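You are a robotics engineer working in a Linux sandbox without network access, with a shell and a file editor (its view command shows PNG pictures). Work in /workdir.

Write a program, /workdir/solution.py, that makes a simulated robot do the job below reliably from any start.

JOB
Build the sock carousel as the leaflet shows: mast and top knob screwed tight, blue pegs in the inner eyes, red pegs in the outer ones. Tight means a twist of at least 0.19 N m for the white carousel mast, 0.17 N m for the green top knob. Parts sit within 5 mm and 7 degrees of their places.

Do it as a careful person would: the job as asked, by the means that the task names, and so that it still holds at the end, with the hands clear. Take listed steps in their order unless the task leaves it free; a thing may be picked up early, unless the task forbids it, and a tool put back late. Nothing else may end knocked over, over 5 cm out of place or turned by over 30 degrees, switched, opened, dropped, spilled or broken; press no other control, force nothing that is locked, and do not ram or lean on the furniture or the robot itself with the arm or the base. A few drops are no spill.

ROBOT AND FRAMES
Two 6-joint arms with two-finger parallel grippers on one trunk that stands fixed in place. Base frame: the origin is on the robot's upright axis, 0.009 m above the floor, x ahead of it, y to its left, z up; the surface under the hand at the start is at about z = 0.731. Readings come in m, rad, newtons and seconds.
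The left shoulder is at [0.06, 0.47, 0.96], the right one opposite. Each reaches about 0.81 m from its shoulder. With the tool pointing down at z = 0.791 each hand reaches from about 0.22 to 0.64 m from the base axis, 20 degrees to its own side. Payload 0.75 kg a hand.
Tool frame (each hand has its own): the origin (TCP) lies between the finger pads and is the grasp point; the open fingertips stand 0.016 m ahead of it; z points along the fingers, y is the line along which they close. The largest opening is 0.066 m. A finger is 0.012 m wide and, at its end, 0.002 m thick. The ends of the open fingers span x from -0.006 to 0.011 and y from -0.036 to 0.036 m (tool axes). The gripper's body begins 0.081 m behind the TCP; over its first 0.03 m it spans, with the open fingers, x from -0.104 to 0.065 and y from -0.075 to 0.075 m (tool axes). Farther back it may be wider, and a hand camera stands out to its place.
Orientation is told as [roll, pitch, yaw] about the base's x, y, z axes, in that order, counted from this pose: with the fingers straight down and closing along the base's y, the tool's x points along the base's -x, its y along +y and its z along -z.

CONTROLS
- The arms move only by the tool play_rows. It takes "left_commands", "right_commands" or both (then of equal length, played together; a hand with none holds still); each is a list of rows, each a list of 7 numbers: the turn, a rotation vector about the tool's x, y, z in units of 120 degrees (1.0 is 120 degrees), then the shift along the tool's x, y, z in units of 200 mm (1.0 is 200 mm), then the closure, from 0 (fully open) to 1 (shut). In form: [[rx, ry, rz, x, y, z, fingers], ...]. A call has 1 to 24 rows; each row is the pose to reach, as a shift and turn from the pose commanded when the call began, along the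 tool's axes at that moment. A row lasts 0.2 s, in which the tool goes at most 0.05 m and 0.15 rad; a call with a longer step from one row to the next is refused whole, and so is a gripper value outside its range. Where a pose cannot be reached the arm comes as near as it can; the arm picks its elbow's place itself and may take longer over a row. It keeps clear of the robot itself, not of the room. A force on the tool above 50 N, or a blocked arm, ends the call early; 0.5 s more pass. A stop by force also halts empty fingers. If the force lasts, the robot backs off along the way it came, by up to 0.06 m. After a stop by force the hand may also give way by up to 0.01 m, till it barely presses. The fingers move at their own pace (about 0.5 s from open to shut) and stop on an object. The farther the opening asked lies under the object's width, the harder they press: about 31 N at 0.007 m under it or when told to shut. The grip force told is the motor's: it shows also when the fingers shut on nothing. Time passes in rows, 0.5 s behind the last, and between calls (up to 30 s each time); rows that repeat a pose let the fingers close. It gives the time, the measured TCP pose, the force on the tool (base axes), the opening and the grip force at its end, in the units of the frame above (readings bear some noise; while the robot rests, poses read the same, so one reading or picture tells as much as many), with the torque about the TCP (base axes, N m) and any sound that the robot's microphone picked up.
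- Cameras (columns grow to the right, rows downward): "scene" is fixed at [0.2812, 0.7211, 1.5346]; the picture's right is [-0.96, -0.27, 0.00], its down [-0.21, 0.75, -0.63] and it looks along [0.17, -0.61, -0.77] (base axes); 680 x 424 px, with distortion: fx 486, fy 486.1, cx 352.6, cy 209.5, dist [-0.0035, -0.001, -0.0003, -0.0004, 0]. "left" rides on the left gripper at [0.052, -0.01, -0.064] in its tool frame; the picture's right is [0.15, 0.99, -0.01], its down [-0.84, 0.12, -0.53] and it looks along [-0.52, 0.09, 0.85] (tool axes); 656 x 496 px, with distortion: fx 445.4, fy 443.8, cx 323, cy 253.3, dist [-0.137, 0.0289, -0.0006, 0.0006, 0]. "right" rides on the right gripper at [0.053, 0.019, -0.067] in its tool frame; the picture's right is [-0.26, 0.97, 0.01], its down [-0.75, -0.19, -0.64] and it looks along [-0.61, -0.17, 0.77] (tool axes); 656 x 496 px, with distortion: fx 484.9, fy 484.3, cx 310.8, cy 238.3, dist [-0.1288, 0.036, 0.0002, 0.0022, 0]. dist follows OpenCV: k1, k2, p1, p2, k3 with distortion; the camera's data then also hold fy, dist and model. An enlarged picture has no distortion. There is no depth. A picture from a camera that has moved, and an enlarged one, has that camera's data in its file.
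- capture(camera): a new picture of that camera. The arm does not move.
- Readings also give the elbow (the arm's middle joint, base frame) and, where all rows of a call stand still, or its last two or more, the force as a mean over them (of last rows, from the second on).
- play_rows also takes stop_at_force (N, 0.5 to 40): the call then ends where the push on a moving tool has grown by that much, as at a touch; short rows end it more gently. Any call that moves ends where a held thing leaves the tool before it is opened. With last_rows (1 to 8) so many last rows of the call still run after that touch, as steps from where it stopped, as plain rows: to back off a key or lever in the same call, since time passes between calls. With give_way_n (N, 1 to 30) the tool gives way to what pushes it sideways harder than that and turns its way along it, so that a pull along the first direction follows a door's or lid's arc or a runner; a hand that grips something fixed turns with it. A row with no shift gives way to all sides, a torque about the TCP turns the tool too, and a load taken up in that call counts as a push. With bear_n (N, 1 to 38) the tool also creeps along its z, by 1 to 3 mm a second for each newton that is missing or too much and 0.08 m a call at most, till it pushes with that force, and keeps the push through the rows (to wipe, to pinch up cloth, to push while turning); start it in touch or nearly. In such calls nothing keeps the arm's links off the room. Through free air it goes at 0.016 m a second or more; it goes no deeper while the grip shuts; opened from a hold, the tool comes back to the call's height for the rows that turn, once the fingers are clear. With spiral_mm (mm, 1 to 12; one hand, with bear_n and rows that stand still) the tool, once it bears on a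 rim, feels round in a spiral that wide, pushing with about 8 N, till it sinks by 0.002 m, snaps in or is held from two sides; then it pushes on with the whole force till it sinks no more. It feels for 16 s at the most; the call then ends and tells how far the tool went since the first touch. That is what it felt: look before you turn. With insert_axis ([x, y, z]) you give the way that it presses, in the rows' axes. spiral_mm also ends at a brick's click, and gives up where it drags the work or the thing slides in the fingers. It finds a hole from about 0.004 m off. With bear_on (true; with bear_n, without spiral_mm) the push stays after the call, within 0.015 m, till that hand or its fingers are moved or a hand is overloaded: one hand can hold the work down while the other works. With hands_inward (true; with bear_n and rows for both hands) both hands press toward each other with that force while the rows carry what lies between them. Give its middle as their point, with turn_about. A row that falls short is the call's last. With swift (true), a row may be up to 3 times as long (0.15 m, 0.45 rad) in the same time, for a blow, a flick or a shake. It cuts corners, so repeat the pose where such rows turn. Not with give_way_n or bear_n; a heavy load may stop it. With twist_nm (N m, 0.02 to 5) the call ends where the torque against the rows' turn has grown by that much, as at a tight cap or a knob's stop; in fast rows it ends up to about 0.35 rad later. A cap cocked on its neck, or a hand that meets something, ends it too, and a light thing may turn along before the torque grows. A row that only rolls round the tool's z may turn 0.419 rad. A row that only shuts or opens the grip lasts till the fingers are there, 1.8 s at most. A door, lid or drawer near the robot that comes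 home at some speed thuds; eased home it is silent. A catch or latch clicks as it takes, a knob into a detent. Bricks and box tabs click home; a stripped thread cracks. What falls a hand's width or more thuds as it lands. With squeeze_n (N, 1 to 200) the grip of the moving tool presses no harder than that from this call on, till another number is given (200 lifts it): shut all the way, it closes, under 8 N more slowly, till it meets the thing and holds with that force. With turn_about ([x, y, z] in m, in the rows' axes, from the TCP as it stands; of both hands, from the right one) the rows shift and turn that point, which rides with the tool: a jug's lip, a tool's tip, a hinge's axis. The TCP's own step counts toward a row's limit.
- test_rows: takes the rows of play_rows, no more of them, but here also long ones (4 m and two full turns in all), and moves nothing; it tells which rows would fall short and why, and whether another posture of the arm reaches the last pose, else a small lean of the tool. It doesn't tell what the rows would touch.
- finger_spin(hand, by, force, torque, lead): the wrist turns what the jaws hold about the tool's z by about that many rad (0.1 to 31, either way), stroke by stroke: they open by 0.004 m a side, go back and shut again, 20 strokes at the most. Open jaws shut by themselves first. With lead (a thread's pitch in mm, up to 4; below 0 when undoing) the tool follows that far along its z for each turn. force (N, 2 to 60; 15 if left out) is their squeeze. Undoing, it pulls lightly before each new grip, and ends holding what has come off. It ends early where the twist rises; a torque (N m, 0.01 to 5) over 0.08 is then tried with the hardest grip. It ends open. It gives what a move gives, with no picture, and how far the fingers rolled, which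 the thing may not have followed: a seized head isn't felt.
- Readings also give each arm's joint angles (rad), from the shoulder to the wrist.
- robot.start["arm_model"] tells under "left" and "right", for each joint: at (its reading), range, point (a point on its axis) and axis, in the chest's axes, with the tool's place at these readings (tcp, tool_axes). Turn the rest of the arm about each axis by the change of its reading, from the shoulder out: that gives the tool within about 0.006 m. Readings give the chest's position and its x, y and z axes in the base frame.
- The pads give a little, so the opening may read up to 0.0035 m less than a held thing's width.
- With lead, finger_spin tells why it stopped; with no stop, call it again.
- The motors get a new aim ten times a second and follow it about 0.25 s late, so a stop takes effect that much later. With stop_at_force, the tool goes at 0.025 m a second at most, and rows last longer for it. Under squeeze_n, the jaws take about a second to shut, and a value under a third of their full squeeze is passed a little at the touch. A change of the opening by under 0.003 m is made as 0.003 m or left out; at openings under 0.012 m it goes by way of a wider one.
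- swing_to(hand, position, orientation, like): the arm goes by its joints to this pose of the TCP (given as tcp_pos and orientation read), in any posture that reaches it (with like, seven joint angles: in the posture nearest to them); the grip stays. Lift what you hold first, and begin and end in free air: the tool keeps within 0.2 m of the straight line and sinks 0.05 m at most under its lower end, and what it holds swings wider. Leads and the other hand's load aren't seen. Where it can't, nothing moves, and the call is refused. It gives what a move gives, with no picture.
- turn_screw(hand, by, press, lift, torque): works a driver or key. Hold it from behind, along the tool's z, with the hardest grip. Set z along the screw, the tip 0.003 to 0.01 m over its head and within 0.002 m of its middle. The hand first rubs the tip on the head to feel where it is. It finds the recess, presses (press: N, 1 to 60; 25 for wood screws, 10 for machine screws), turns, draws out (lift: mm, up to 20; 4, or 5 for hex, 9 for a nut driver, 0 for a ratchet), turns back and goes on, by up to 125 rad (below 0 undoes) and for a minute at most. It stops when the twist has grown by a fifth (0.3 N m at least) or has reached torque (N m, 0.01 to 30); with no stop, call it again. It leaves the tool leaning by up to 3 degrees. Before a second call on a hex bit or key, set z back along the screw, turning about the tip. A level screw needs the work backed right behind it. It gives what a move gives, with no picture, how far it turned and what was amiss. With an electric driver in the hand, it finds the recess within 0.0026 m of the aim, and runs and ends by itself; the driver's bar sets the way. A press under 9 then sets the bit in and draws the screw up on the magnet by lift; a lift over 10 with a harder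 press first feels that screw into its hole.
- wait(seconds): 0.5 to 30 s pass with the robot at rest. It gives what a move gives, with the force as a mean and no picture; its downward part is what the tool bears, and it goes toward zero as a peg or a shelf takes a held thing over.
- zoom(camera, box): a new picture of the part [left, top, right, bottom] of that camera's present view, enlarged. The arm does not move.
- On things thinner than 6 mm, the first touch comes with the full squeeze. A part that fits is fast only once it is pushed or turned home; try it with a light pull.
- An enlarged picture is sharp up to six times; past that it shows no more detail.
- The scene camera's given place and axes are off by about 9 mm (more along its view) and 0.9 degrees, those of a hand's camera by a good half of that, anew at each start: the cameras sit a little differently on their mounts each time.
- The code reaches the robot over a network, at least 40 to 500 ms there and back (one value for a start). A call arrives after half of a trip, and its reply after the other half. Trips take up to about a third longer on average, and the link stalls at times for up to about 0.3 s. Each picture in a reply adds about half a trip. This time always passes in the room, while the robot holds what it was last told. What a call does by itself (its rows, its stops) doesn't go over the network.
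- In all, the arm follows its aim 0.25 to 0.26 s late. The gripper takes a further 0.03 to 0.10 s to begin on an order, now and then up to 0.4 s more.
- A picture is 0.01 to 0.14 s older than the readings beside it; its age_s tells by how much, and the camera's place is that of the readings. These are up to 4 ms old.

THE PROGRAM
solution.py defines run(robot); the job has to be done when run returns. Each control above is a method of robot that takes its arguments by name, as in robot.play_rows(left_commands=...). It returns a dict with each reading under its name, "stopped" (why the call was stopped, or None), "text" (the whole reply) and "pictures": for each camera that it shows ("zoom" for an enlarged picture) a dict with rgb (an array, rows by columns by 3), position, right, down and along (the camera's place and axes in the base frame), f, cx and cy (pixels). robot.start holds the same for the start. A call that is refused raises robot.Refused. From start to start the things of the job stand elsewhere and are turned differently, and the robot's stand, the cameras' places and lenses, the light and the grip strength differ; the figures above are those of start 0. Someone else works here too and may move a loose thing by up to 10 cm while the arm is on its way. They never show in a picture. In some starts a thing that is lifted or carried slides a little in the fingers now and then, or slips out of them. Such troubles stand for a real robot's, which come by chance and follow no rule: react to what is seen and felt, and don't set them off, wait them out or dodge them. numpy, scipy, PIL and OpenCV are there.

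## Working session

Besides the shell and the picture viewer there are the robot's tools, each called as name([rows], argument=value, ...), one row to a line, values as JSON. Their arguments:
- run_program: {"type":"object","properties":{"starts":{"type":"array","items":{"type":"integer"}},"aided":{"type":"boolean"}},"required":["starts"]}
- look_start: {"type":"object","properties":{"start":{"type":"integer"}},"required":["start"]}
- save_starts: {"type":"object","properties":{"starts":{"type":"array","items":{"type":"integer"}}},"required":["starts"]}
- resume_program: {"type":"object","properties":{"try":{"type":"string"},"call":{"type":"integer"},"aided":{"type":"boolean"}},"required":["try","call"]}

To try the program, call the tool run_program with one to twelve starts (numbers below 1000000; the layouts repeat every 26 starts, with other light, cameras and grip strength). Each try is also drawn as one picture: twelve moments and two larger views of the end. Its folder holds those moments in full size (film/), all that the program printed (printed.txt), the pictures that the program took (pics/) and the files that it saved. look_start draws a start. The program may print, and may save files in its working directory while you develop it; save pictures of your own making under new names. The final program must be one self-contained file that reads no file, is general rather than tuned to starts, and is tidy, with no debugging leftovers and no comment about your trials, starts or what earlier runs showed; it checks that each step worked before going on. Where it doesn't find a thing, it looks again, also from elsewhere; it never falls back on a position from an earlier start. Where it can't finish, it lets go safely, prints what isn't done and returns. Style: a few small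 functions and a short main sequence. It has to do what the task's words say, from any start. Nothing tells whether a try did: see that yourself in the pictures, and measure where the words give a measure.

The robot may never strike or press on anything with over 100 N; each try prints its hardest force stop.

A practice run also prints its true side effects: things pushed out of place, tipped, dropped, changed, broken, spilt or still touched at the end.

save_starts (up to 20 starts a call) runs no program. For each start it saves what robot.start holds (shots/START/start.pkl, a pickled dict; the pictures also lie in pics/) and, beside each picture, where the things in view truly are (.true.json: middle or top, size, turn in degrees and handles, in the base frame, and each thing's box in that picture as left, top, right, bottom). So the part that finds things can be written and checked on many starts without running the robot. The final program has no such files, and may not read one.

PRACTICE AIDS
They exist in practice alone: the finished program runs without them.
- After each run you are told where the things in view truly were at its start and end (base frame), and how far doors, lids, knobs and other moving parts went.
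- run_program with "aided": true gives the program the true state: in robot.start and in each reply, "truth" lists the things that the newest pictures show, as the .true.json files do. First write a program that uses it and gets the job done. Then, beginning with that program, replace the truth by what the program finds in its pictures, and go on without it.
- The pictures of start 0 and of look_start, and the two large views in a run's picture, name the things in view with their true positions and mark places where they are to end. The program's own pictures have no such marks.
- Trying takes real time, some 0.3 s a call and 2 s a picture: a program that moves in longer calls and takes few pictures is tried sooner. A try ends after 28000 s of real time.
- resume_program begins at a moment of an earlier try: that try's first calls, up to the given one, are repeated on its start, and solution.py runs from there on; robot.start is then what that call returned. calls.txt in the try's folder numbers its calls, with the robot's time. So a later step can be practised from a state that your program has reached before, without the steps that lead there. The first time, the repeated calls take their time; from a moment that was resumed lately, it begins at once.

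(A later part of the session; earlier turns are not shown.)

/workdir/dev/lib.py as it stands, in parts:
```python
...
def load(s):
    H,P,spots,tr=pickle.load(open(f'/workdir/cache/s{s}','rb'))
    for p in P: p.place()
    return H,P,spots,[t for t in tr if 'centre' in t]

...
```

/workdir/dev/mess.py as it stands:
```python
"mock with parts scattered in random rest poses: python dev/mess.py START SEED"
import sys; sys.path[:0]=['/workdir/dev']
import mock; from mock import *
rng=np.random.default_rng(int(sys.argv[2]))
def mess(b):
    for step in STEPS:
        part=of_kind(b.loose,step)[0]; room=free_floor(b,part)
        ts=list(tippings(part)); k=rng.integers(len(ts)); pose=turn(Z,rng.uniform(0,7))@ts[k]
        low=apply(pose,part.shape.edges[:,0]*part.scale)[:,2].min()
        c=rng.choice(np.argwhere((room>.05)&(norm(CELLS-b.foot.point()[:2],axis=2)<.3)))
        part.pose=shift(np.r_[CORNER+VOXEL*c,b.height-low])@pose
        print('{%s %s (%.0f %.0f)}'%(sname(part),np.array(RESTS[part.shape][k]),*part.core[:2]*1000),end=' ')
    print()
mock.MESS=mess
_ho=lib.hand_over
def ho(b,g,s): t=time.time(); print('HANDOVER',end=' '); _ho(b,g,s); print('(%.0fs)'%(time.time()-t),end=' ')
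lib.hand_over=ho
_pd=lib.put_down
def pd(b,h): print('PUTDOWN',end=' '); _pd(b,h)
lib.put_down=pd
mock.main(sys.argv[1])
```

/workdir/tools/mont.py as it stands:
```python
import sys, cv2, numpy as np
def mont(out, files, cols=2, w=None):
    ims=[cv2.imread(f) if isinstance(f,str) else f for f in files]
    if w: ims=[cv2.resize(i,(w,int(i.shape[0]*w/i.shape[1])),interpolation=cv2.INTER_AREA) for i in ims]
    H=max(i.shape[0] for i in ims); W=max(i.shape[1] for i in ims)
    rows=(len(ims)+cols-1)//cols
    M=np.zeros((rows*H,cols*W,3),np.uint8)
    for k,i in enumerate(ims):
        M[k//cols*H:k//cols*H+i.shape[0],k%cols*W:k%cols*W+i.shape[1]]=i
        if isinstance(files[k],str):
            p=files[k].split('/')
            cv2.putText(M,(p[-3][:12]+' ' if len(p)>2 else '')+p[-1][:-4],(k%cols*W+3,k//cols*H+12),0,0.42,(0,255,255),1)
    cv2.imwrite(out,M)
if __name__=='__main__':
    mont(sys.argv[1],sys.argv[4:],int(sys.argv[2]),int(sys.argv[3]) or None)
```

```bash
cd /workdir; cat src/70_*.py src/90_*.py
```

```text
# ---------------------------------------------------------------- handling the parts

def approach(bench, move):
    """Brings the open fingers round the body, which is measured anew on the way."""
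    if move.cost == np.inf:
        raise Failed("no hand can get at the part")
    hand, body, planned = move.hand, move.body, move.body.pose
    hand.opening = min(move.width + PLAY, OPEN)
    go_to(bench, hand, move.pose @ shift(-STAND_OFF * Z))
    for back in (25 * MM, 0):
        with contextlib.suppress(Failed if body is bench.other(hand).load else ()):
            (locate_carousel if body in bench.built else locate)(bench, body, [hand.capture()])
        goal = spun_like(body.pose, planned, keyed=body.shape in (HUB, ARM)) @ inv(planned) @ move.pose
        if not back:
            hand.settle(goal @ shift(-24 * MM * Z), 0.6 * MM + 0.1 * (hand.opening - move.width), PAD)
        hand.slide(goal @ shift(-back * Z))
    if not hand.settle(goal, 1.2 * MM, PAD):
        raise Failed("something is in the fingers' way")


def shut_on(hand, width, squeeze=200):
    hand.grip(0, squeeze_n=squeeze)
    if not -6 * MM < hand.gap - width < 3 * MM:
        raise Failed("the fingers did not close on the part")


def let_go(hand):
    """Opens the fingers a little and draws them back."""
    hand.load = None
    hand.press(0)
    hand.grip(hand.gap + PLAY)
    hand.slide(hand.tool @ shift(-STAND_OFF * 0.7 * Z))


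def check_load(bench, hand):
    """Measures how the part lies in the fingers, where it mostly swings about their line; returns the picture."""
    picture, part, swing = hand.capture(), hand.load, np.pad(abs(hand.hold[1, :3]), (0, 4))
    slack = np.array([0.025, 0.025, 0.5 if part.shape is PEG else 0.025, 1.5 * MM, 1.5 * MM, 1.5 * MM, 0])
    try:
        locate(bench, part, [picture], apply(hand.tool, PAD), tuple(slack + 0.05 * swing))
    except Failed:
        locate(bench, part, [picture], apply(hand.tool, PAD), tuple(slack + 0.25 * swing))
    hand.hold = inv(hand.tool) @ part.pose
    return picture


def watch_load(bench, hand, point):
    """Pictures by the other hand, shifted so that both hands agree on where the part is gripped."""
    pictures = look_around(bench, bench.other(hand), point, 2, 55 * DEG)
    check_load(bench, hand)
    locate(bench, hand.load, pictures, apply(hand.tool, PAD))
    mismatch = shift(apply(hand.tool, PAD) - apply(hand.load.pose @ inv(hand.hold), PAD))
    for picture in pictures:
        picture.camera = mismatch @ picture.camera
        displace(picture.covers, mismatch)
    displace([hand.load], mismatch)
    hand.hold = inv(hand.tool) @ hand.load.pose
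    return pictures


def measure_seat(bench, move, step):
    """Measures the held part and the seat in the same pictures; returns the seat as seen."""
    hand, seat = move.hand, move.body
    pictures = [check_load(bench, hand)]
    point = entry(seat, step, hand.load)
    if not shows_well(bench, pictures[0], seat.base, point):
        pictures = watch_load(bench, hand, point)
    return seat._replace(base=locate_carousel(bench, seat.base, pictures))


def has_entered(bench, move, step, left):
    """In doubt it goes by the height left to the hand. A peg is never drawn back: it would pull the carousel over."""
    try:
        seat, part = measure_seat(bench, move, step), move.hand.load
    except Failed:
        return left < 3 * MM or step.shape is PEG
    aside, left = norm(part.to_local(entry(seat, step, part))[:2]), (part.pose - resting_pose(seat, step, part))[2, 3]
    return aside < np.clip(0.3 * step.depth, 3.5 * MM, 8 * MM) and left < max(3.5 * MM, 0.45 * step.depth)


def take(bench, move):
    hand = move.hand
    approach(bench, move)
    hold = inv(hand.tool) @ move.body.pose
    shut_on(hand, move.width)
    hand.load, hand.hold, hand.width = move.body, hold, move.width


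def set_down(bench, hand, pose):
    lower(hand, pose)
    hand.load.pose = hand.tool @ hand.hold
    bench.loose.append(hand.load)
    let_go(hand)


def is_deep_on_rim(part, tray):
    return np.sum(part.shape.lofts[0].distance(part.to_local(tray.to_world(RIM))) < -3 * MM) > 40


def came_along(hand, tray):
    picture = hand.capture()
    return stands_out(tray.at(shift(LIFT * Z) @ tray.pose), picture, hand.load) > stands_out(tray, picture, hand.load) + 0.2


def pick_up(bench, move):
    take(bench, move)
    hand, gripped = move.hand, move.hand.tool
    trays = [tray for tray in bench.trays if is_deep_on_rim(move.body, tray)]
    bench.loose.remove(move.body)
    hand.slide(shift(LIFT * Z) @ gripped)
    if any(came_along(hand, tray) for tray in trays):
        set_down(bench, hand, gripped)
        raise Jammed("the part is stuck fast on its tray")
    check_load(bench, hand)


def hand_over(bench, giver, step):
    offer, move = plan_hand_over(bench, giver, step)
    go_to(bench, giver, offer)
    giver.load.pose = offer @ giver.hold
    take(bench, move)
    let_go(giver)
    check_load(bench, move.hand)


def lower(hand, goal):
    """Goes down to the goal in short steps for as long as nothing stops it; returns the height left."""
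    left = hand.tool[2, 3] - goal[2, 3]
    while left > 0.8 * MM:
        hand.slide(shift(max(left - 11 * MM, -1.5 * MM) * Z) @ goal, 6 * MM)
        before, left = left, hand.tool[2, 3] - goal[2, 3]
        if before - left < 0.8 * MM:
            break
    return left


def line_up(bench, move, step, nudge):
    """Holds the part just over its seat; returns the tool's pose with the part in it."""
    hand, part = move.hand, move.hand.load
    for tolerance in (3, 3, 3.5, 4, 5, 6):
        goal = shift(nudge) @ resting_pose(measure_seat(bench, move, step), step, part) @ inv(hand.hold)
        above, tip = shift((step.depth * part.scale + 4 * MM) * Z) @ goal, hand.hold[:3, 3]
        miss = apply(above, tip) - apply(hand.tool, tip)
        if norm(miss) < tolerance * MM and norm(rotvec(inv(above) @ hand.tool)) < tolerance * DEG:
            hand.settle(above, 0.7 * MM, tip)
            return goal
        if norm(miss[:2]) > 6 * MM:
            hand.slide(shift(max(-miss[2], 0) * Z) @ above)
        hand.slide(above)
        if not hand.settle(above, 1.8 * MM, tip):
            break
    raise Failed("the part would not line up with its seat")


def look_back(bench, hand, step, part):
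    """Checks a part that has just been let go; in doubt it looks from more sides."""
    seat = bench.not_home[part]
    if not (shows_seated(bench, step, seat, part, hand.capture()) or look_into(bench, step, seat, part)):
        raise Failed("the part did not stay in its seat")


def choose_seat(bench, hand, step):
    """The move that puts the hand's load on; where there is none, the other hand takes the load over."""
    for _ in range(3):
        move = turn_to_suit(bench, lambda: plan_put(bench, hand, step, hand.hold, hand.width))
        if move.cost < np.inf:
            return move
        hand_over(bench, hand, step)
        hand = bench.other(hand)
    raise Failed("no seat is within reach")


def put_on(bench, move, step):
    hand, part, depth = move.hand, move.hand.load, step.depth * bench.foot.scale
    go_to(bench, hand, shift((depth + HOVER) * Z) @ move.pose)
    for nudge in np.array([0 * X, 0 * X, X, -X, Y, -Y]) * 1.8 * MM:
        goal = line_up(bench, move, step, apply(turn(Z, heading(move.pose[:3, 1]) + np.pi / 2), nudge))
        if has_entered(bench, move, step, lower(hand, goal)):
            break
        hand.slide(shift((depth + 8 * MM) * Z) @ goal)
    else:
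        raise Failed("the part would not go in")
    part.pose = resting_pose(move.body, step, part)
    bench.build_in(part, move.body)
    let_go(hand)
    look_back(bench, hand, step, part)


def put_down(bench, hand):
    pose = plan_put_down(bench, hand)
    go_to(bench, hand, shift(LIFT * Z) @ pose)
    set_down(bench, hand, pose)


def spin_carousel(bench, angle):
    move = plan_spin(bench, angle)
    hand = move.hand
    approach(bench, move)
    hand.grip(move.width + 3 * MM)
    spins = arc(bench, angle, 4 + int(abs(angle) / 0.07))
    arrived = hand.follow(inverse(hand.side, spins @ hand.tool))
    displace(bench.built, spins[-1])
    let_go(hand)
    locate_carousel(bench, move.body, [hand.capture()])
    if not arrived:
        raise Failed("the carousel would not turn")


def turn_to_suit(bench, plan):
    """Turns the carousel where that helps the move much; returns the move."""
    angle = best_spin(bench, plan)
    if angle:
        spin_carousel(bench, angle)
    return plan()


def drag_foot(bench, move, way):
    hand, most = move.hand, np.array([0.2, 0.03, 0.03, 0.08, 0.1, 0.05])
    approach(bench, move)
    shut_on(hand, move.width)
    for goal in inverse(hand.side, shift(np.outer(np.r_[eased(3 + int(norm(way) / 0.015)), 1, 1], way)) @ hand.tool):
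        before = hand.tool
        hand.follow(np.linspace(hand.goal, goal, 4)[1:])
        if hand.gap < move.width - 7 * MM:
            break
        hand.trim = np.clip(hand.trim + 0.6 * (goal - hand.joints), -most, most)
        displace(bench.built, shift((hand.tool - before)[:3, 3] * [1, 1, 0]))
    let_go(hand)
    locate_carousel(bench, bench.foot, [hand.capture()])


def bring_foot_in_reach(bench):
    for _ in range(3):
        way, gain = best_stand(bench)
        move = plan_lead(bench, [bench.foot], DRAG_GRIPS, shift(np.outer([0, 0.5, 1], way))) if gain > 0.6 else NO_MOVE
        if move.cost < np.inf:
            drag_foot(bench, move, way)


# ---------------------------------------------------------------- screwing and pressing home

SCREW_GRIPS = {MAST: (133, 34 * MM), KNOB: (12, 29 * MM)}
PITCH, STROKE, ROLL = 1.25 * MM, 5.4, np.eye(6)[5]
FULL_TWIST, LEAST_TWIST = 0.5, 0.26


def screw_pose(hand, part, roll):
    centre = part.point(z=SCREW_GRIPS[part.shape][0]) + PAD * Z
    return shift(centre) @ turn(Z, heading(centre - SHOULDER[hand.side])) @ frame(DOWN) @ turn(Z, roll)


def regrip(bench, hand, part, roll, squeeze):
    """Rolls the open hand back, centres it on the part and grips again."""
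    width = SCREW_GRIPS[part.shape][1] * part.scale
    hand.press(0)
    hand.grip(width + PLAY)
    hand.follow([hand.goal + ROLL * share * (roll - hand.goal[5]) for share in np.linspace(0, 1, 4)])
    hand.anchor()
    hand.settle(screw_pose(hand, locate_carousel(bench, part, [hand.capture()]), roll), 0.8 * MM, PAD * Z)
    hand.press(0)
    shut_on(hand, width, squeeze)


def run_down(hand):
    """One light stroke; returns whether the part still ran freely."""
    hand.press(11)
    return hand.follow(hand.goal + np.outer(np.linspace(0, STROKE, 41)[1:], ROLL), twist_nm=0.12)


def pull_tight(hand):
    """Bears down, so that the foot does not turn along, and twists in small steps; returns whether it got tight."""
    hand.press(24)
    twists = []
    for q in hand.goal + np.outer(np.arange(1, 60) * 0.015, ROLL):
        hand.follow([q] * 3)
        twists.append(hand.read("ft_torque")[2])
        if twists[-1] > FULL_TWIST:
            return True
    return np.mean(twists[-8:]) > LEAST_TWIST


def screw_home(bench, part, seat, strokes=16):
    bring_foot_in_reach(bench)
    hand = bench.nearest_hand(bench.foot.point())
    approach(bench, Move(0, hand, part, screw_pose(hand, part, -STROKE / 2), SCREW_GRIPS[part.shape][1] * part.scale))
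    for _ in range(strokes):
        regrip(bench, hand, part, -STROKE / 2, 16)
        ran_freely = run_down(hand)
        left = (part.pose - seat.base.place(seat.pose))[2, 3]
        displace([part], shift(-min(left, PITCH * (hand.joints[5] + STROKE / 2) / (2 * np.pi)) * Z))
        if not ran_freely:
            break
    regrip(bench, hand, part, -0.5, 200)
    is_tight = pull_tight(hand)
    let_go(hand)
    hand.slide(shift(30 * MM * Z) @ hand.tool)
    if not is_tight or not sits_in(locate_carousel(bench, part, [hand.capture()]), seat.base.place(seat.pose)):
        raise Failed("the part did not screw down tight")


def droop(seat, forces):
    """How an arm tilts under a push on its eye: first within its play, then by bending."""
    return about(seat.base.point(z=8), turn(seat.base.pose[:3, 1], np.interp(forces, [0, 3, 36], [0.5, 4, 13]) * DEG))


def bear_on(hand, seat, level, force):
    """Pushes along the eye, with the hand tilted like the arm; returns how far the hand sank."""
    pose, way, before = droop(seat, force) @ level, -droop(seat, force)[:3, :3] @ seat.base.axis, hand.tool
    hand.press(force, way, shift((before - pose)[:3, 3] @ way * way) @ pose)
    return (hand.tool - before)[:3, 3] @ way


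def push_in(hand, seat, level, most):
    """Pushes harder whenever the peg stops sinking, up to that force, and eases off again."""
    force = 3
    while force <= most and not hand.stopped and norm(hand.read("force")) < 43 and (level - hand.tool)[2, 3] < 45 * MM:
        force += 3 * (bear_on(hand, seat, level, force) < 1.5 * MM)
    for share in (0.4, 0.15, 0):
        bear_on(hand, seat, level, share * force)


def press_home(bench, step, peg, seat):
    """The eye grips the peg: it is pushed in as gently as will do, and set straight."""
    for pushes in range(5):
        if (peg.pose - seat.base.place(seat.pose))[2, 3] > 2.6 * MM:
            bench.peg_force = min(bench.peg_force + 6 * (pushes > 0), 36)
        elif angle_between(peg.axis, seat.base.axis + Z) < (3.5 + 0.3 * pushes) * DEG:
            break
        move = turn_to_suit(bench, lambda: plan_lead(bench, [peg], PRESS_GRIPS, droop(seat, [0, 15]) @ shift(-15 * MM * Z)))
        approach(bench, move)
        hand, home = move.hand, spun_like(seat.base.place(seat.pose), peg.pose, keyed=False)
        level = home @ inv(peg.pose) @ hand.tool
        shut_on(hand, move.width)
        push_in(hand, seat, level, bench.peg_force)
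        peg.pose = home
        let_go(hand)
        look_back(bench, hand, step, peg)
    if not sits_in(peg, seat.base.place(seat.pose)):
        raise Failed("the peg would not go home")


# ---------------------------------------------------------------- the job

def is_done(bench, step):
    return len(of_kind(bench.built, step)) == COUNT[step.shape] and not of_kind(bench.not_home, step)


def fetch(bench, step):
    """Picks up a part for this step; returns the hand that holds it."""
    if not of_kind(bench.loose, step):
        raise Failed("a part is not to be found")
    if step.shape is MAST:
        bring_foot_in_reach(bench)
    for part in of_kind(bench.loose, step):
        if part.share < (0.45 if part.upright else 1):
            inspect(bench, part)
    centre_holders(bench)
    move = turn_to_suit(bench, lambda: plan_transfer(bench, step))
    pick_up(bench, move)
    return move.hand


def advance(bench, step):
    """Puts the step's next part on or, if that is done, brings it home."""
    if not bench.not_home:
        return put_on(bench, choose_seat(bench, bench.holder() or fetch(bench, step), step), step)
    part, seat = next(iter(bench.not_home.items()))
    if step.shape is PEG:
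        press_home(bench, step, part, seat)
    elif step.shape in SCREW_GRIPS:
        screw_home(bench, part, seat)
    part.pose = resting_pose(bench.not_home.pop(part), step._replace(rise=0), part)


def retighten(bench):
    """Pressing the pegs in may turn the mast back a little; a twist on the knob goes through both threads."""
    knob = next(part for part in bench.built if part.shape is KNOB)
    screw_home(bench, knob, Seat(knob, np.eye(4)), strokes=0)


def free_hands(bench, keep_load):
    for hand in bench.hands:
        if hand.holds() and not hand.stopped:
            if not keep_load:
                put_down(bench, hand)
        elif hand.load or clearance(bench, hand, hand.joints, hand.gap) < 15 * MM:
            let_go(hand)


def persist(bench, action, step=None):
    """Does it; after a setback in a step it frees the hands and looks at everything again, then it tries anew."""
    for bench.setbacks in itertools.count():
        try:
            if bench.setbacks and step:
                free_hands(bench, keep_load=bench.setbacks % 2 == 1)
                take_stock(bench, step)
            return action()
        except bench.errors as error:
            print(f"Setback ({step.name if step else 'finding the parts'}): {error}")
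            bench.patience -= 1
            if bench.setbacks == 6 or not bench.patience or isinstance(error, Jammed):
                raise


def raise_hands(bench):
    for hand in bench.hands:
        hand.travel(np.linspace(hand.goal, hand.goal - [0, 0.25, 0, 0, 0, 0], 9))


def run(robot):
    bench = Bench(robot)
    try:
        raise_hands(bench)
        persist(bench, lambda: get_bearings(bench))
        for step in STEPS:
            while not is_done(bench, step):
                persist(bench, lambda: advance(bench, step), step)
        persist(bench, lambda: retighten(bench), STEPS[-1])
        print("The carousel is built.")
    except bench.errors as error:
        left = [step.name for step in STEPS if not is_done(bench, step)] + ["the last check of tightness"]
        print(f"Giving up: {error}. Not done: {', '.join(left)}.")
        with contextlib.suppress(*bench.errors):
            free_hands(bench, keep_load=False)
    for hand in bench.hands:
        with contextlib.suppress(*bench.errors):
            park(bench, hand)
```

```bash
cd /workdir; ls runs/051_start201 | head -20; cat runs/051_start201/printed.txt; ls runs/051_start201/pics | wc -l; ls runs | tail -30; grep -n -i "thud\|slip\|left the" runs/051_start201/calls.txt | head; tail -5 runs/051_start201/calls.txt
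```

```text
calls.txt
film
film.png
pics
printed.txt
solution.py
Setback (white mast): the part slipped out of the fingers
Setback (red pegs): the part slipped out of the fingers
Setback (red pegs): no hand can get at the part
Setback (red pegs): no hand can get at the part
Setback (red pegs): no hand can get at the part
Setback (red pegs): no hand can get at the part
Setback (red pegs): no hand can get at the part
Setback (red pegs): no hand can get at the part
Setback (red pegs): no hand can get at the part
Setback (red pegs): no hand can get at the part
Setback (red pegs): no hand can get at the part
Setback (red pegs): no hand can get at the part
Setback (red pegs): no hand can get at the part
Setback (red pegs): no hand can get at the part
Giving up: no hand can get at the part. Not done: red pegs, the last check of tightness.
1440
045_start14
045_start15
045_start16
045_start17
045_start18
045_start19
045_start20
045_start21
045_start22
045_start23
045_start24
047_start23
048_start23
049_start23
050_start122
050_start127
050_start128
050_start25
051_start200
051_start201
051_start202
051_start203
051_start204
051_start205
051_start206
051_start207
051_start208
051_start209
051_start210
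051_start211
2830 6182.3 s play_rows
2831 6183.3 s swing_to
2832 6183.5 s capture
2833 6207.6 s play_rows
2834 6208.6 s swing_to
```

```bash
cd /workdir; cat tools/before.py; cat tools/build.py; cat dev/mock.py | head -80
```

```text
"tools/before.py RUN_START: the pictures just before each repeated survey (i.e. each setback)"
import sys,glob,json,numpy as np
fs=sorted(glob.glob(f'/workdir/runs/{sys.argv[1]}/pics/*.png'),key=lambda f:int(f.split('/')[-1].split('_')[0]))[3:]
J=[json.load(open(f[:-3]+'json')) for f in fs]; V=np.array([np.r_[np.array(j['position'])*4,j['along'],j['right']] for j in J])
i=24
while i<len(fs)-3:
    if any(np.linalg.norm(V[i:i+3]-V[k:k+3],axis=1).max()<.75 for k in (0,12)):
        print(' '.join(f.split('/')[-1][:-4] for f in fs[i-3:i])); i+=20
    i+=1
import glob,re
s='\n\n\n'.join(open(f).read().strip('\n') for f in sorted(glob.glob('/workdir/src/*.py')))+'\n'
open('/workdir/solution.py','w').write(s); compile(s,'solution.py','exec'); print(s.count('\n'),'lines, longest',max(map(len,s.split('\n'))))
"kinematic mock: python dev/mock.py STARTS"
import sys; sys.path[:0]=['/workdir/dev']
import warnings; warnings.simplefilter("ignore")
import lib; from lib import *
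class Mock:
    class Refused(Exception): pass
    def __init__(s,n):
        s.start=pickle.load(open(f'/workdir/shots/{n}/start.pkl','rb')); s.r={k:v for k,v in s.start.items() if k!='pictures'}; s.r['stopped']=None; s.t=0; s.calls=0; s.pics=0
    def play_rows(s,**k):
        side='left' if 'left_commands' in k else 'right'; rows=k[side+'_commands']; row=np.array(rows[-1]); s.r=dict(s.r)
        T=frame(Rotation.from_euler('xyz',s.r[side+'_orientation']).as_matrix()@DOWN,s.r[side+'_tcp_pos'])@frame(rot(row[:3]*120*DEG),row[3:6]*.2)
        s.r[side+'_tcp_pos']=T[:3,3]; s.r[side+'_orientation']=Rotation.from_matrix(T[:3,:3]@DOWN).as_euler('xyz')
        if row[6]<1: s.r[side+'_finger_gap']=OPEN*(1-row[6])
        s.t+=.2*len(rows)+.8; s.calls+=1; return s.r
    def swing_to(s,**k): s.t+=1; s.calls+=1; return s.r
    def capture(s,camera): s.pics+=1; return dict(pictures=s.start['pictures'])
Hand.command=lambda s,q,step:forward(s.side,q-s.offsets)
def shut(h,w,squeeze=0): h.grip(0); h.robot.r[h.side+'_finger_gap']=w
lib.shut_on=shut; lib.locate=lambda *a:None; lib.locate_carousel=lambda b,p,pic:p.at(p.pose); lib.look_back=lambda *a:None; lib.pull_tight=lambda h:True; lib.push_in=lambda h,s,p,m:h.slide(p); lib.take_stock=lambda *a:None
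_rd=lib.run_down
def rd(h):
    _rd(h); rd.n+=1; return rd.n%7!=0
rd.n=0; lib.run_down=rd
def insp(b,p): print('[look %d]'%len(list(look_around(b,b.nearest_hand(p.core),p.core,5))),end=' '); p.share=1
lib.inspect=insp
def radii(b): return '(%.0f %.0f)'%tuple(1000*norm((b.foot.point()-SHOULDER[s])[:2]) for s in SHOULDER)
def bearings(b):
    known,trays,T=pickle.load(open(f'/workdir/cache/k{N}','rb')); survey(b); b.fixtures+=[k for k in known[:3] if k.shape is LEAFLET]; b.trays=[k for k in known[:3] if k.shape is not LEAFLET]; b.built=[known[3]]; b.loose=known[4:]; b.table=T; b.height=known[3].point()[2]; print(N,radii(b),end=' '); MESS(b)
def MESS(b): pass
lib.get_bearings=bearings
_tk,_sp=lib.take,lib.spin_carousel
def tk(b,m):
    if m.body and m.body.shape is MAST: print(radii(b),end=' ')
    if m.cost<np.inf: g=inv(m.pose)@m.body.pose; print('%s:%s%.0f/%.1f'%(sname(m.body)[0].lower() if m.body.shape is not PEG else m.body.colour[0],m.hand.side[0].upper(),np.arctan2(-g[0,2],-g[2,2])/DEG,m.cost),end=' ',flush=True)
    _tk(b,m)
def sp(b,a): print('SPIN%.0f'%(a/DEG),end=' '); _sp(b,a)
lib.take,lib.spin_carousel=tk,sp
def main(n):
    global N; N=n
    R=Mock(N); t0=time.time(); run(R); print('| sim %.0f calls %d pics %d cpu %.0f'%(R.t,R.calls,R.pics,time.time()-t0))
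if __name__=='__main__':
    for n in sys.argv[1:]: main(n)
```

View /workdir/runs/051_start201/film.png

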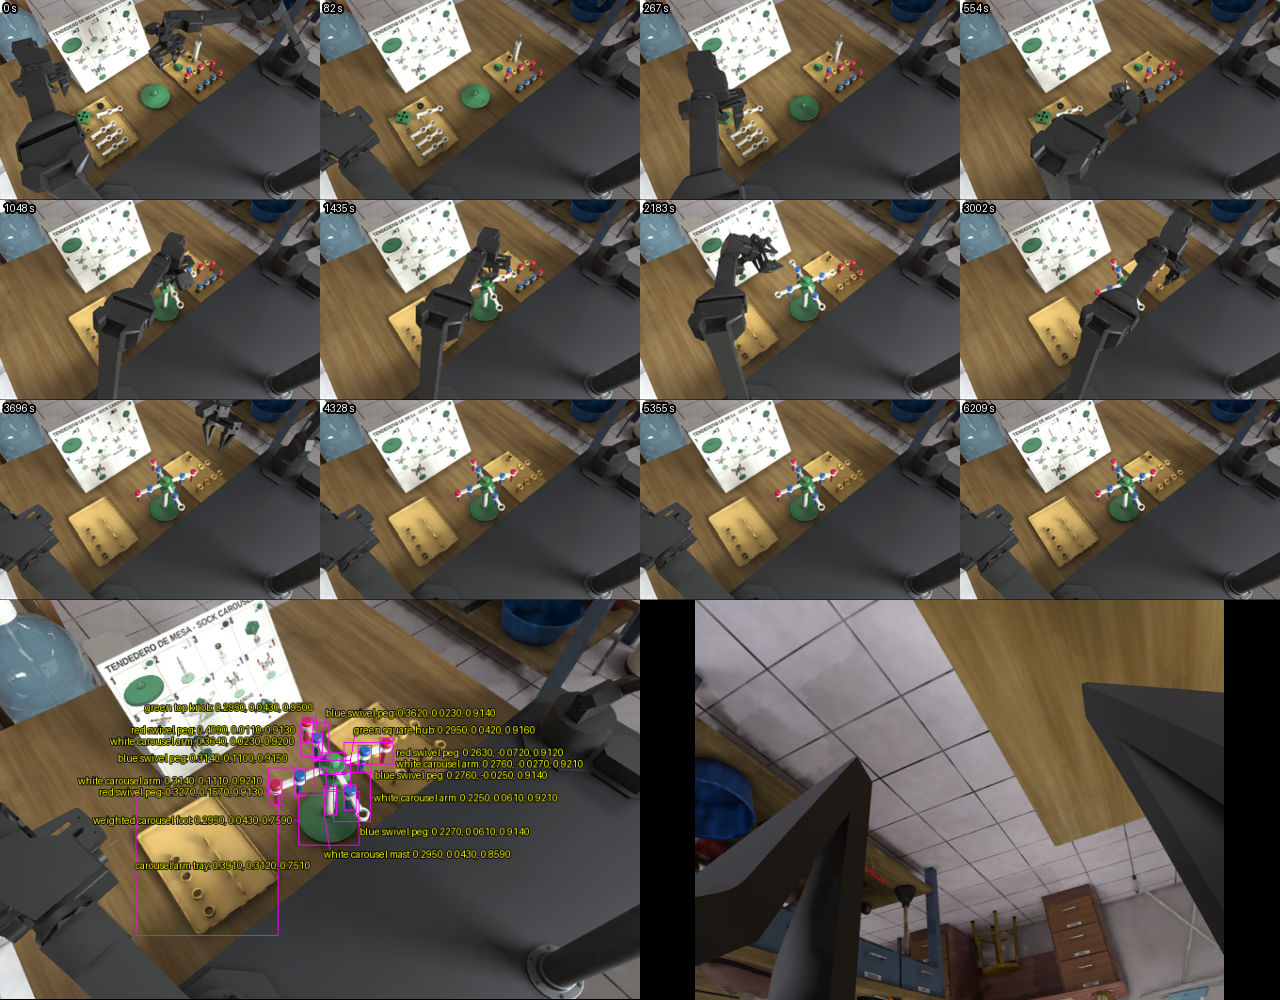

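```bash
cd /workdir; python tools/before.py 051_start201; ls runs/051_start201/film
```

```text
125_left 131_right 133_right
1128_right 1130_right 1135_right
1478_left 1480_left 1504_left
1629_left 1631_left 1651_left
1769_right 1773_right 1777_right
1897_right 1900_right 1904_right
2026_left 2030_left 2035_left
2153_right 2156_right 2160_right
2280_right 2283_right 2286_right
2407_left 2411_left 2415_left
2534_left 2537_left 2541_left
2662_left 2666_left 2670_left
2783_left 2787_left 2791_left
00_0s.png
01_82s.png
02_267s.png
03_554s.png
04_1048s.png
05_1435s.png
06_2183s.png
07_3002s.png
08_3696s.png
09_4328s.png
10_5355s.png
11_6209s.png
```

```bash
cd /workdir; ls runs/051_start201/pics | sed 's/_.*//' | sort -n | uniq | awk '$1>1100 && $1<1240' | tr '\n' ' '; python - <<'E'
import glob,json,numpy as np
fs=sorted(glob.glob('/workdir/runs/051_start201/pics/*.json'),key=lambda f:int(f.split('/')[-1].split('_')[0]))
for f in fs:
    n=int(f.split('/')[-1].split('_')[0])
    if 1095<n<1150:
        j=json.load(open(f)); print(f.split('/')[-1],np.round(j['position'],3),np.round(j['along'],2))
E
sed -n 1125,1146p runs/051_start201/calls.txt; cd runs/051_start201/pics; python /workdir/tools/mont.py /workdir/view/a.png 3 520 1128_right.png 1130_right.png 1135_right.png $(ls | grep png | sort -n | awk -F_ '$1>1135' | head -3)
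```

```text
1102 1123 1128 1130 1135 1144 1147 1150 1153 1156 1159 1162 1165 1169 1172 1175 1178 1184 1187 1190 1193 1196 1199 1202 1205 1208 1211 1215 1218 1224 1229 1233 1237 1100_left.json [0.255 0.146 1.087] [ 0.63 -0.36 -0.68]
1102_left.json [0.26  0.141 1.054] [ 0.63 -0.36 -0.68]
1123_left.json [0.255 0.152 1.054] [ 0.65 -0.39 -0.66]
1128_right.json [ 0.309 -0.201  0.937] [ 0.34  0.66 -0.67]
1130_right.json [ 0.31  -0.191  0.905] [ 0.35  0.64 -0.68]
1135_right.json [ 0.312 -0.19   0.969] [ 0.35  0.64 -0.69]
1144_left.json [0.233 0.544 1.132] [ 0.45 -0.5  -0.74]
1147_left.json [0.362 0.423 1.136] [ 0.08 -0.67 -0.74]
1125 2110.7 s capture
1126 2115.4 s play_rows
1127 2116.3 s swing_to
1128 2116.5 s capture
1129 2119.6 s play_rows
1130 2120.5 s swing_to
1131 2120.7 s capture
1132 2125.4 s play_rows
1133 2126.4 s swing_to
1134 2126.6 s capture
1135 2129.1 s play_rows
1136 2130.0 s swing_to
1137 2130.3 s capture
1138 2133.5 s play_rows
1139 2134.5 s swing_to
1140 2134.7 s capture
1141 2138.8 s play_rows
1142 2139.7 s swing_to
1143 2139.9 s capture
1144 2143.2 s play_rows
1145 2144.2 s swing_to
1146 2144.4 s capture
```

View /workdir/view/a.png

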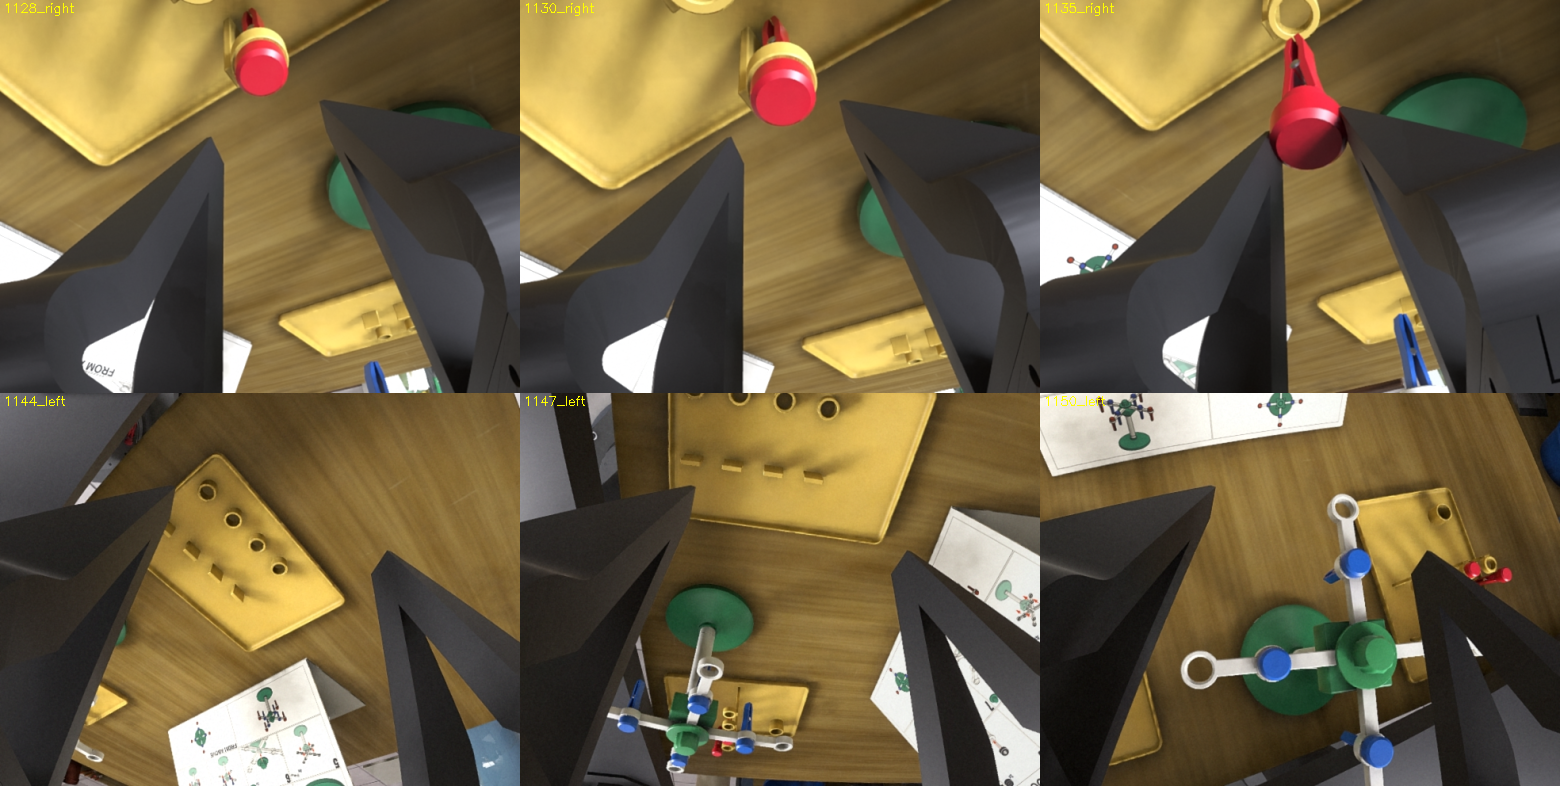

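```bash
cd /workdir; (OMP_NUM_THREADS=1 timeout 560 python dev/mock.py 12 > /tmp/m1.txt 2>&1 &) ; OMP_NUM_THREADS=1 timeout 560 python dev/mess.py 18 1 > /tmp/m2.txt 2>&1; sleep 5; cat /tmp/m1.txt /tmp/m2.txt
```

```text
12 (727 605) [look 5] (607 500) m:R90/1.8 c:L25/2.9 h:R10/0.6 18 (569 732) {MAST [1.   0.   0.03] (372 -30)} {COLLAR [0. 0. 1.] (324 102)} {HUB [-0. -0. -1.] (366 51)} {ARM [0.2 0.  1. ] (603 30)} {KNOB [ 0.8   0.   -0.59] (378 165)} {PEG [1.  0.  0.6] (501 -18)} Traceback (most recent call last):
  File "/workdir/dev/mess.py", line 21, in <module>
    mock.main(sys.argv[1])
    ~~~~~~~~~^^^^^^^^^^^^^
  File "/workdir/dev/mock.py", line 40, in main
    R=Mock(N); t0=time.time(); run(R); print('| sim %.0f calls %d pics %d cpu %.0f'%(R.t,R.calls,R.pics,time.time()-t0))
                               ~~~^^^
  File "/workdir/src/90_main.py", line 73, in run
    persist(bench, lambda: get_bearings(bench))
    ~~~~~~~^^^^^^^^^^^^^^^^^^^^^^^^^^^^^^^^^^^^
  File "/workdir/src/90_main.py", line 56, in persist
    return action()
  File "/workdir/src/90_main.py", line 73, in <lambda>
    persist(bench, lambda: get_bearings(bench))
                           ~~~~~~~~~~~~^^^^^^^
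  File "/workdir/dev/mock.py", line 28, in bearings
    known,trays,T=pickle.load(open(f'/workdir/cache/k{N}','rb')); survey(b); b.fixtures+=[k for k in known[:3] if k.shape is LEAFLET]; b.trays=[k for k in known[:3] if k.shape is not LEAFLET]; b.built=[known[3]]; b.loose=known[4:]; b.table=T; b.height=known[3].point()[2]; print(N,radii(b),end=' '); MESS(b)
                                                                                                                                                                                                                                                                                                            ~~~~^^^
  File "/workdir/dev/mess.py", line 10, in mess
    c=rng.choice(np.argwhere((room>.05)&(norm(CELLS-b.foot.point()[:2],axis=2)<.3)))
  File "numpy/random/_generator.pyx", line 869, in numpy.random._generator.Generator.choice
ValueError: a cannot be empty unless no samples are taken
```

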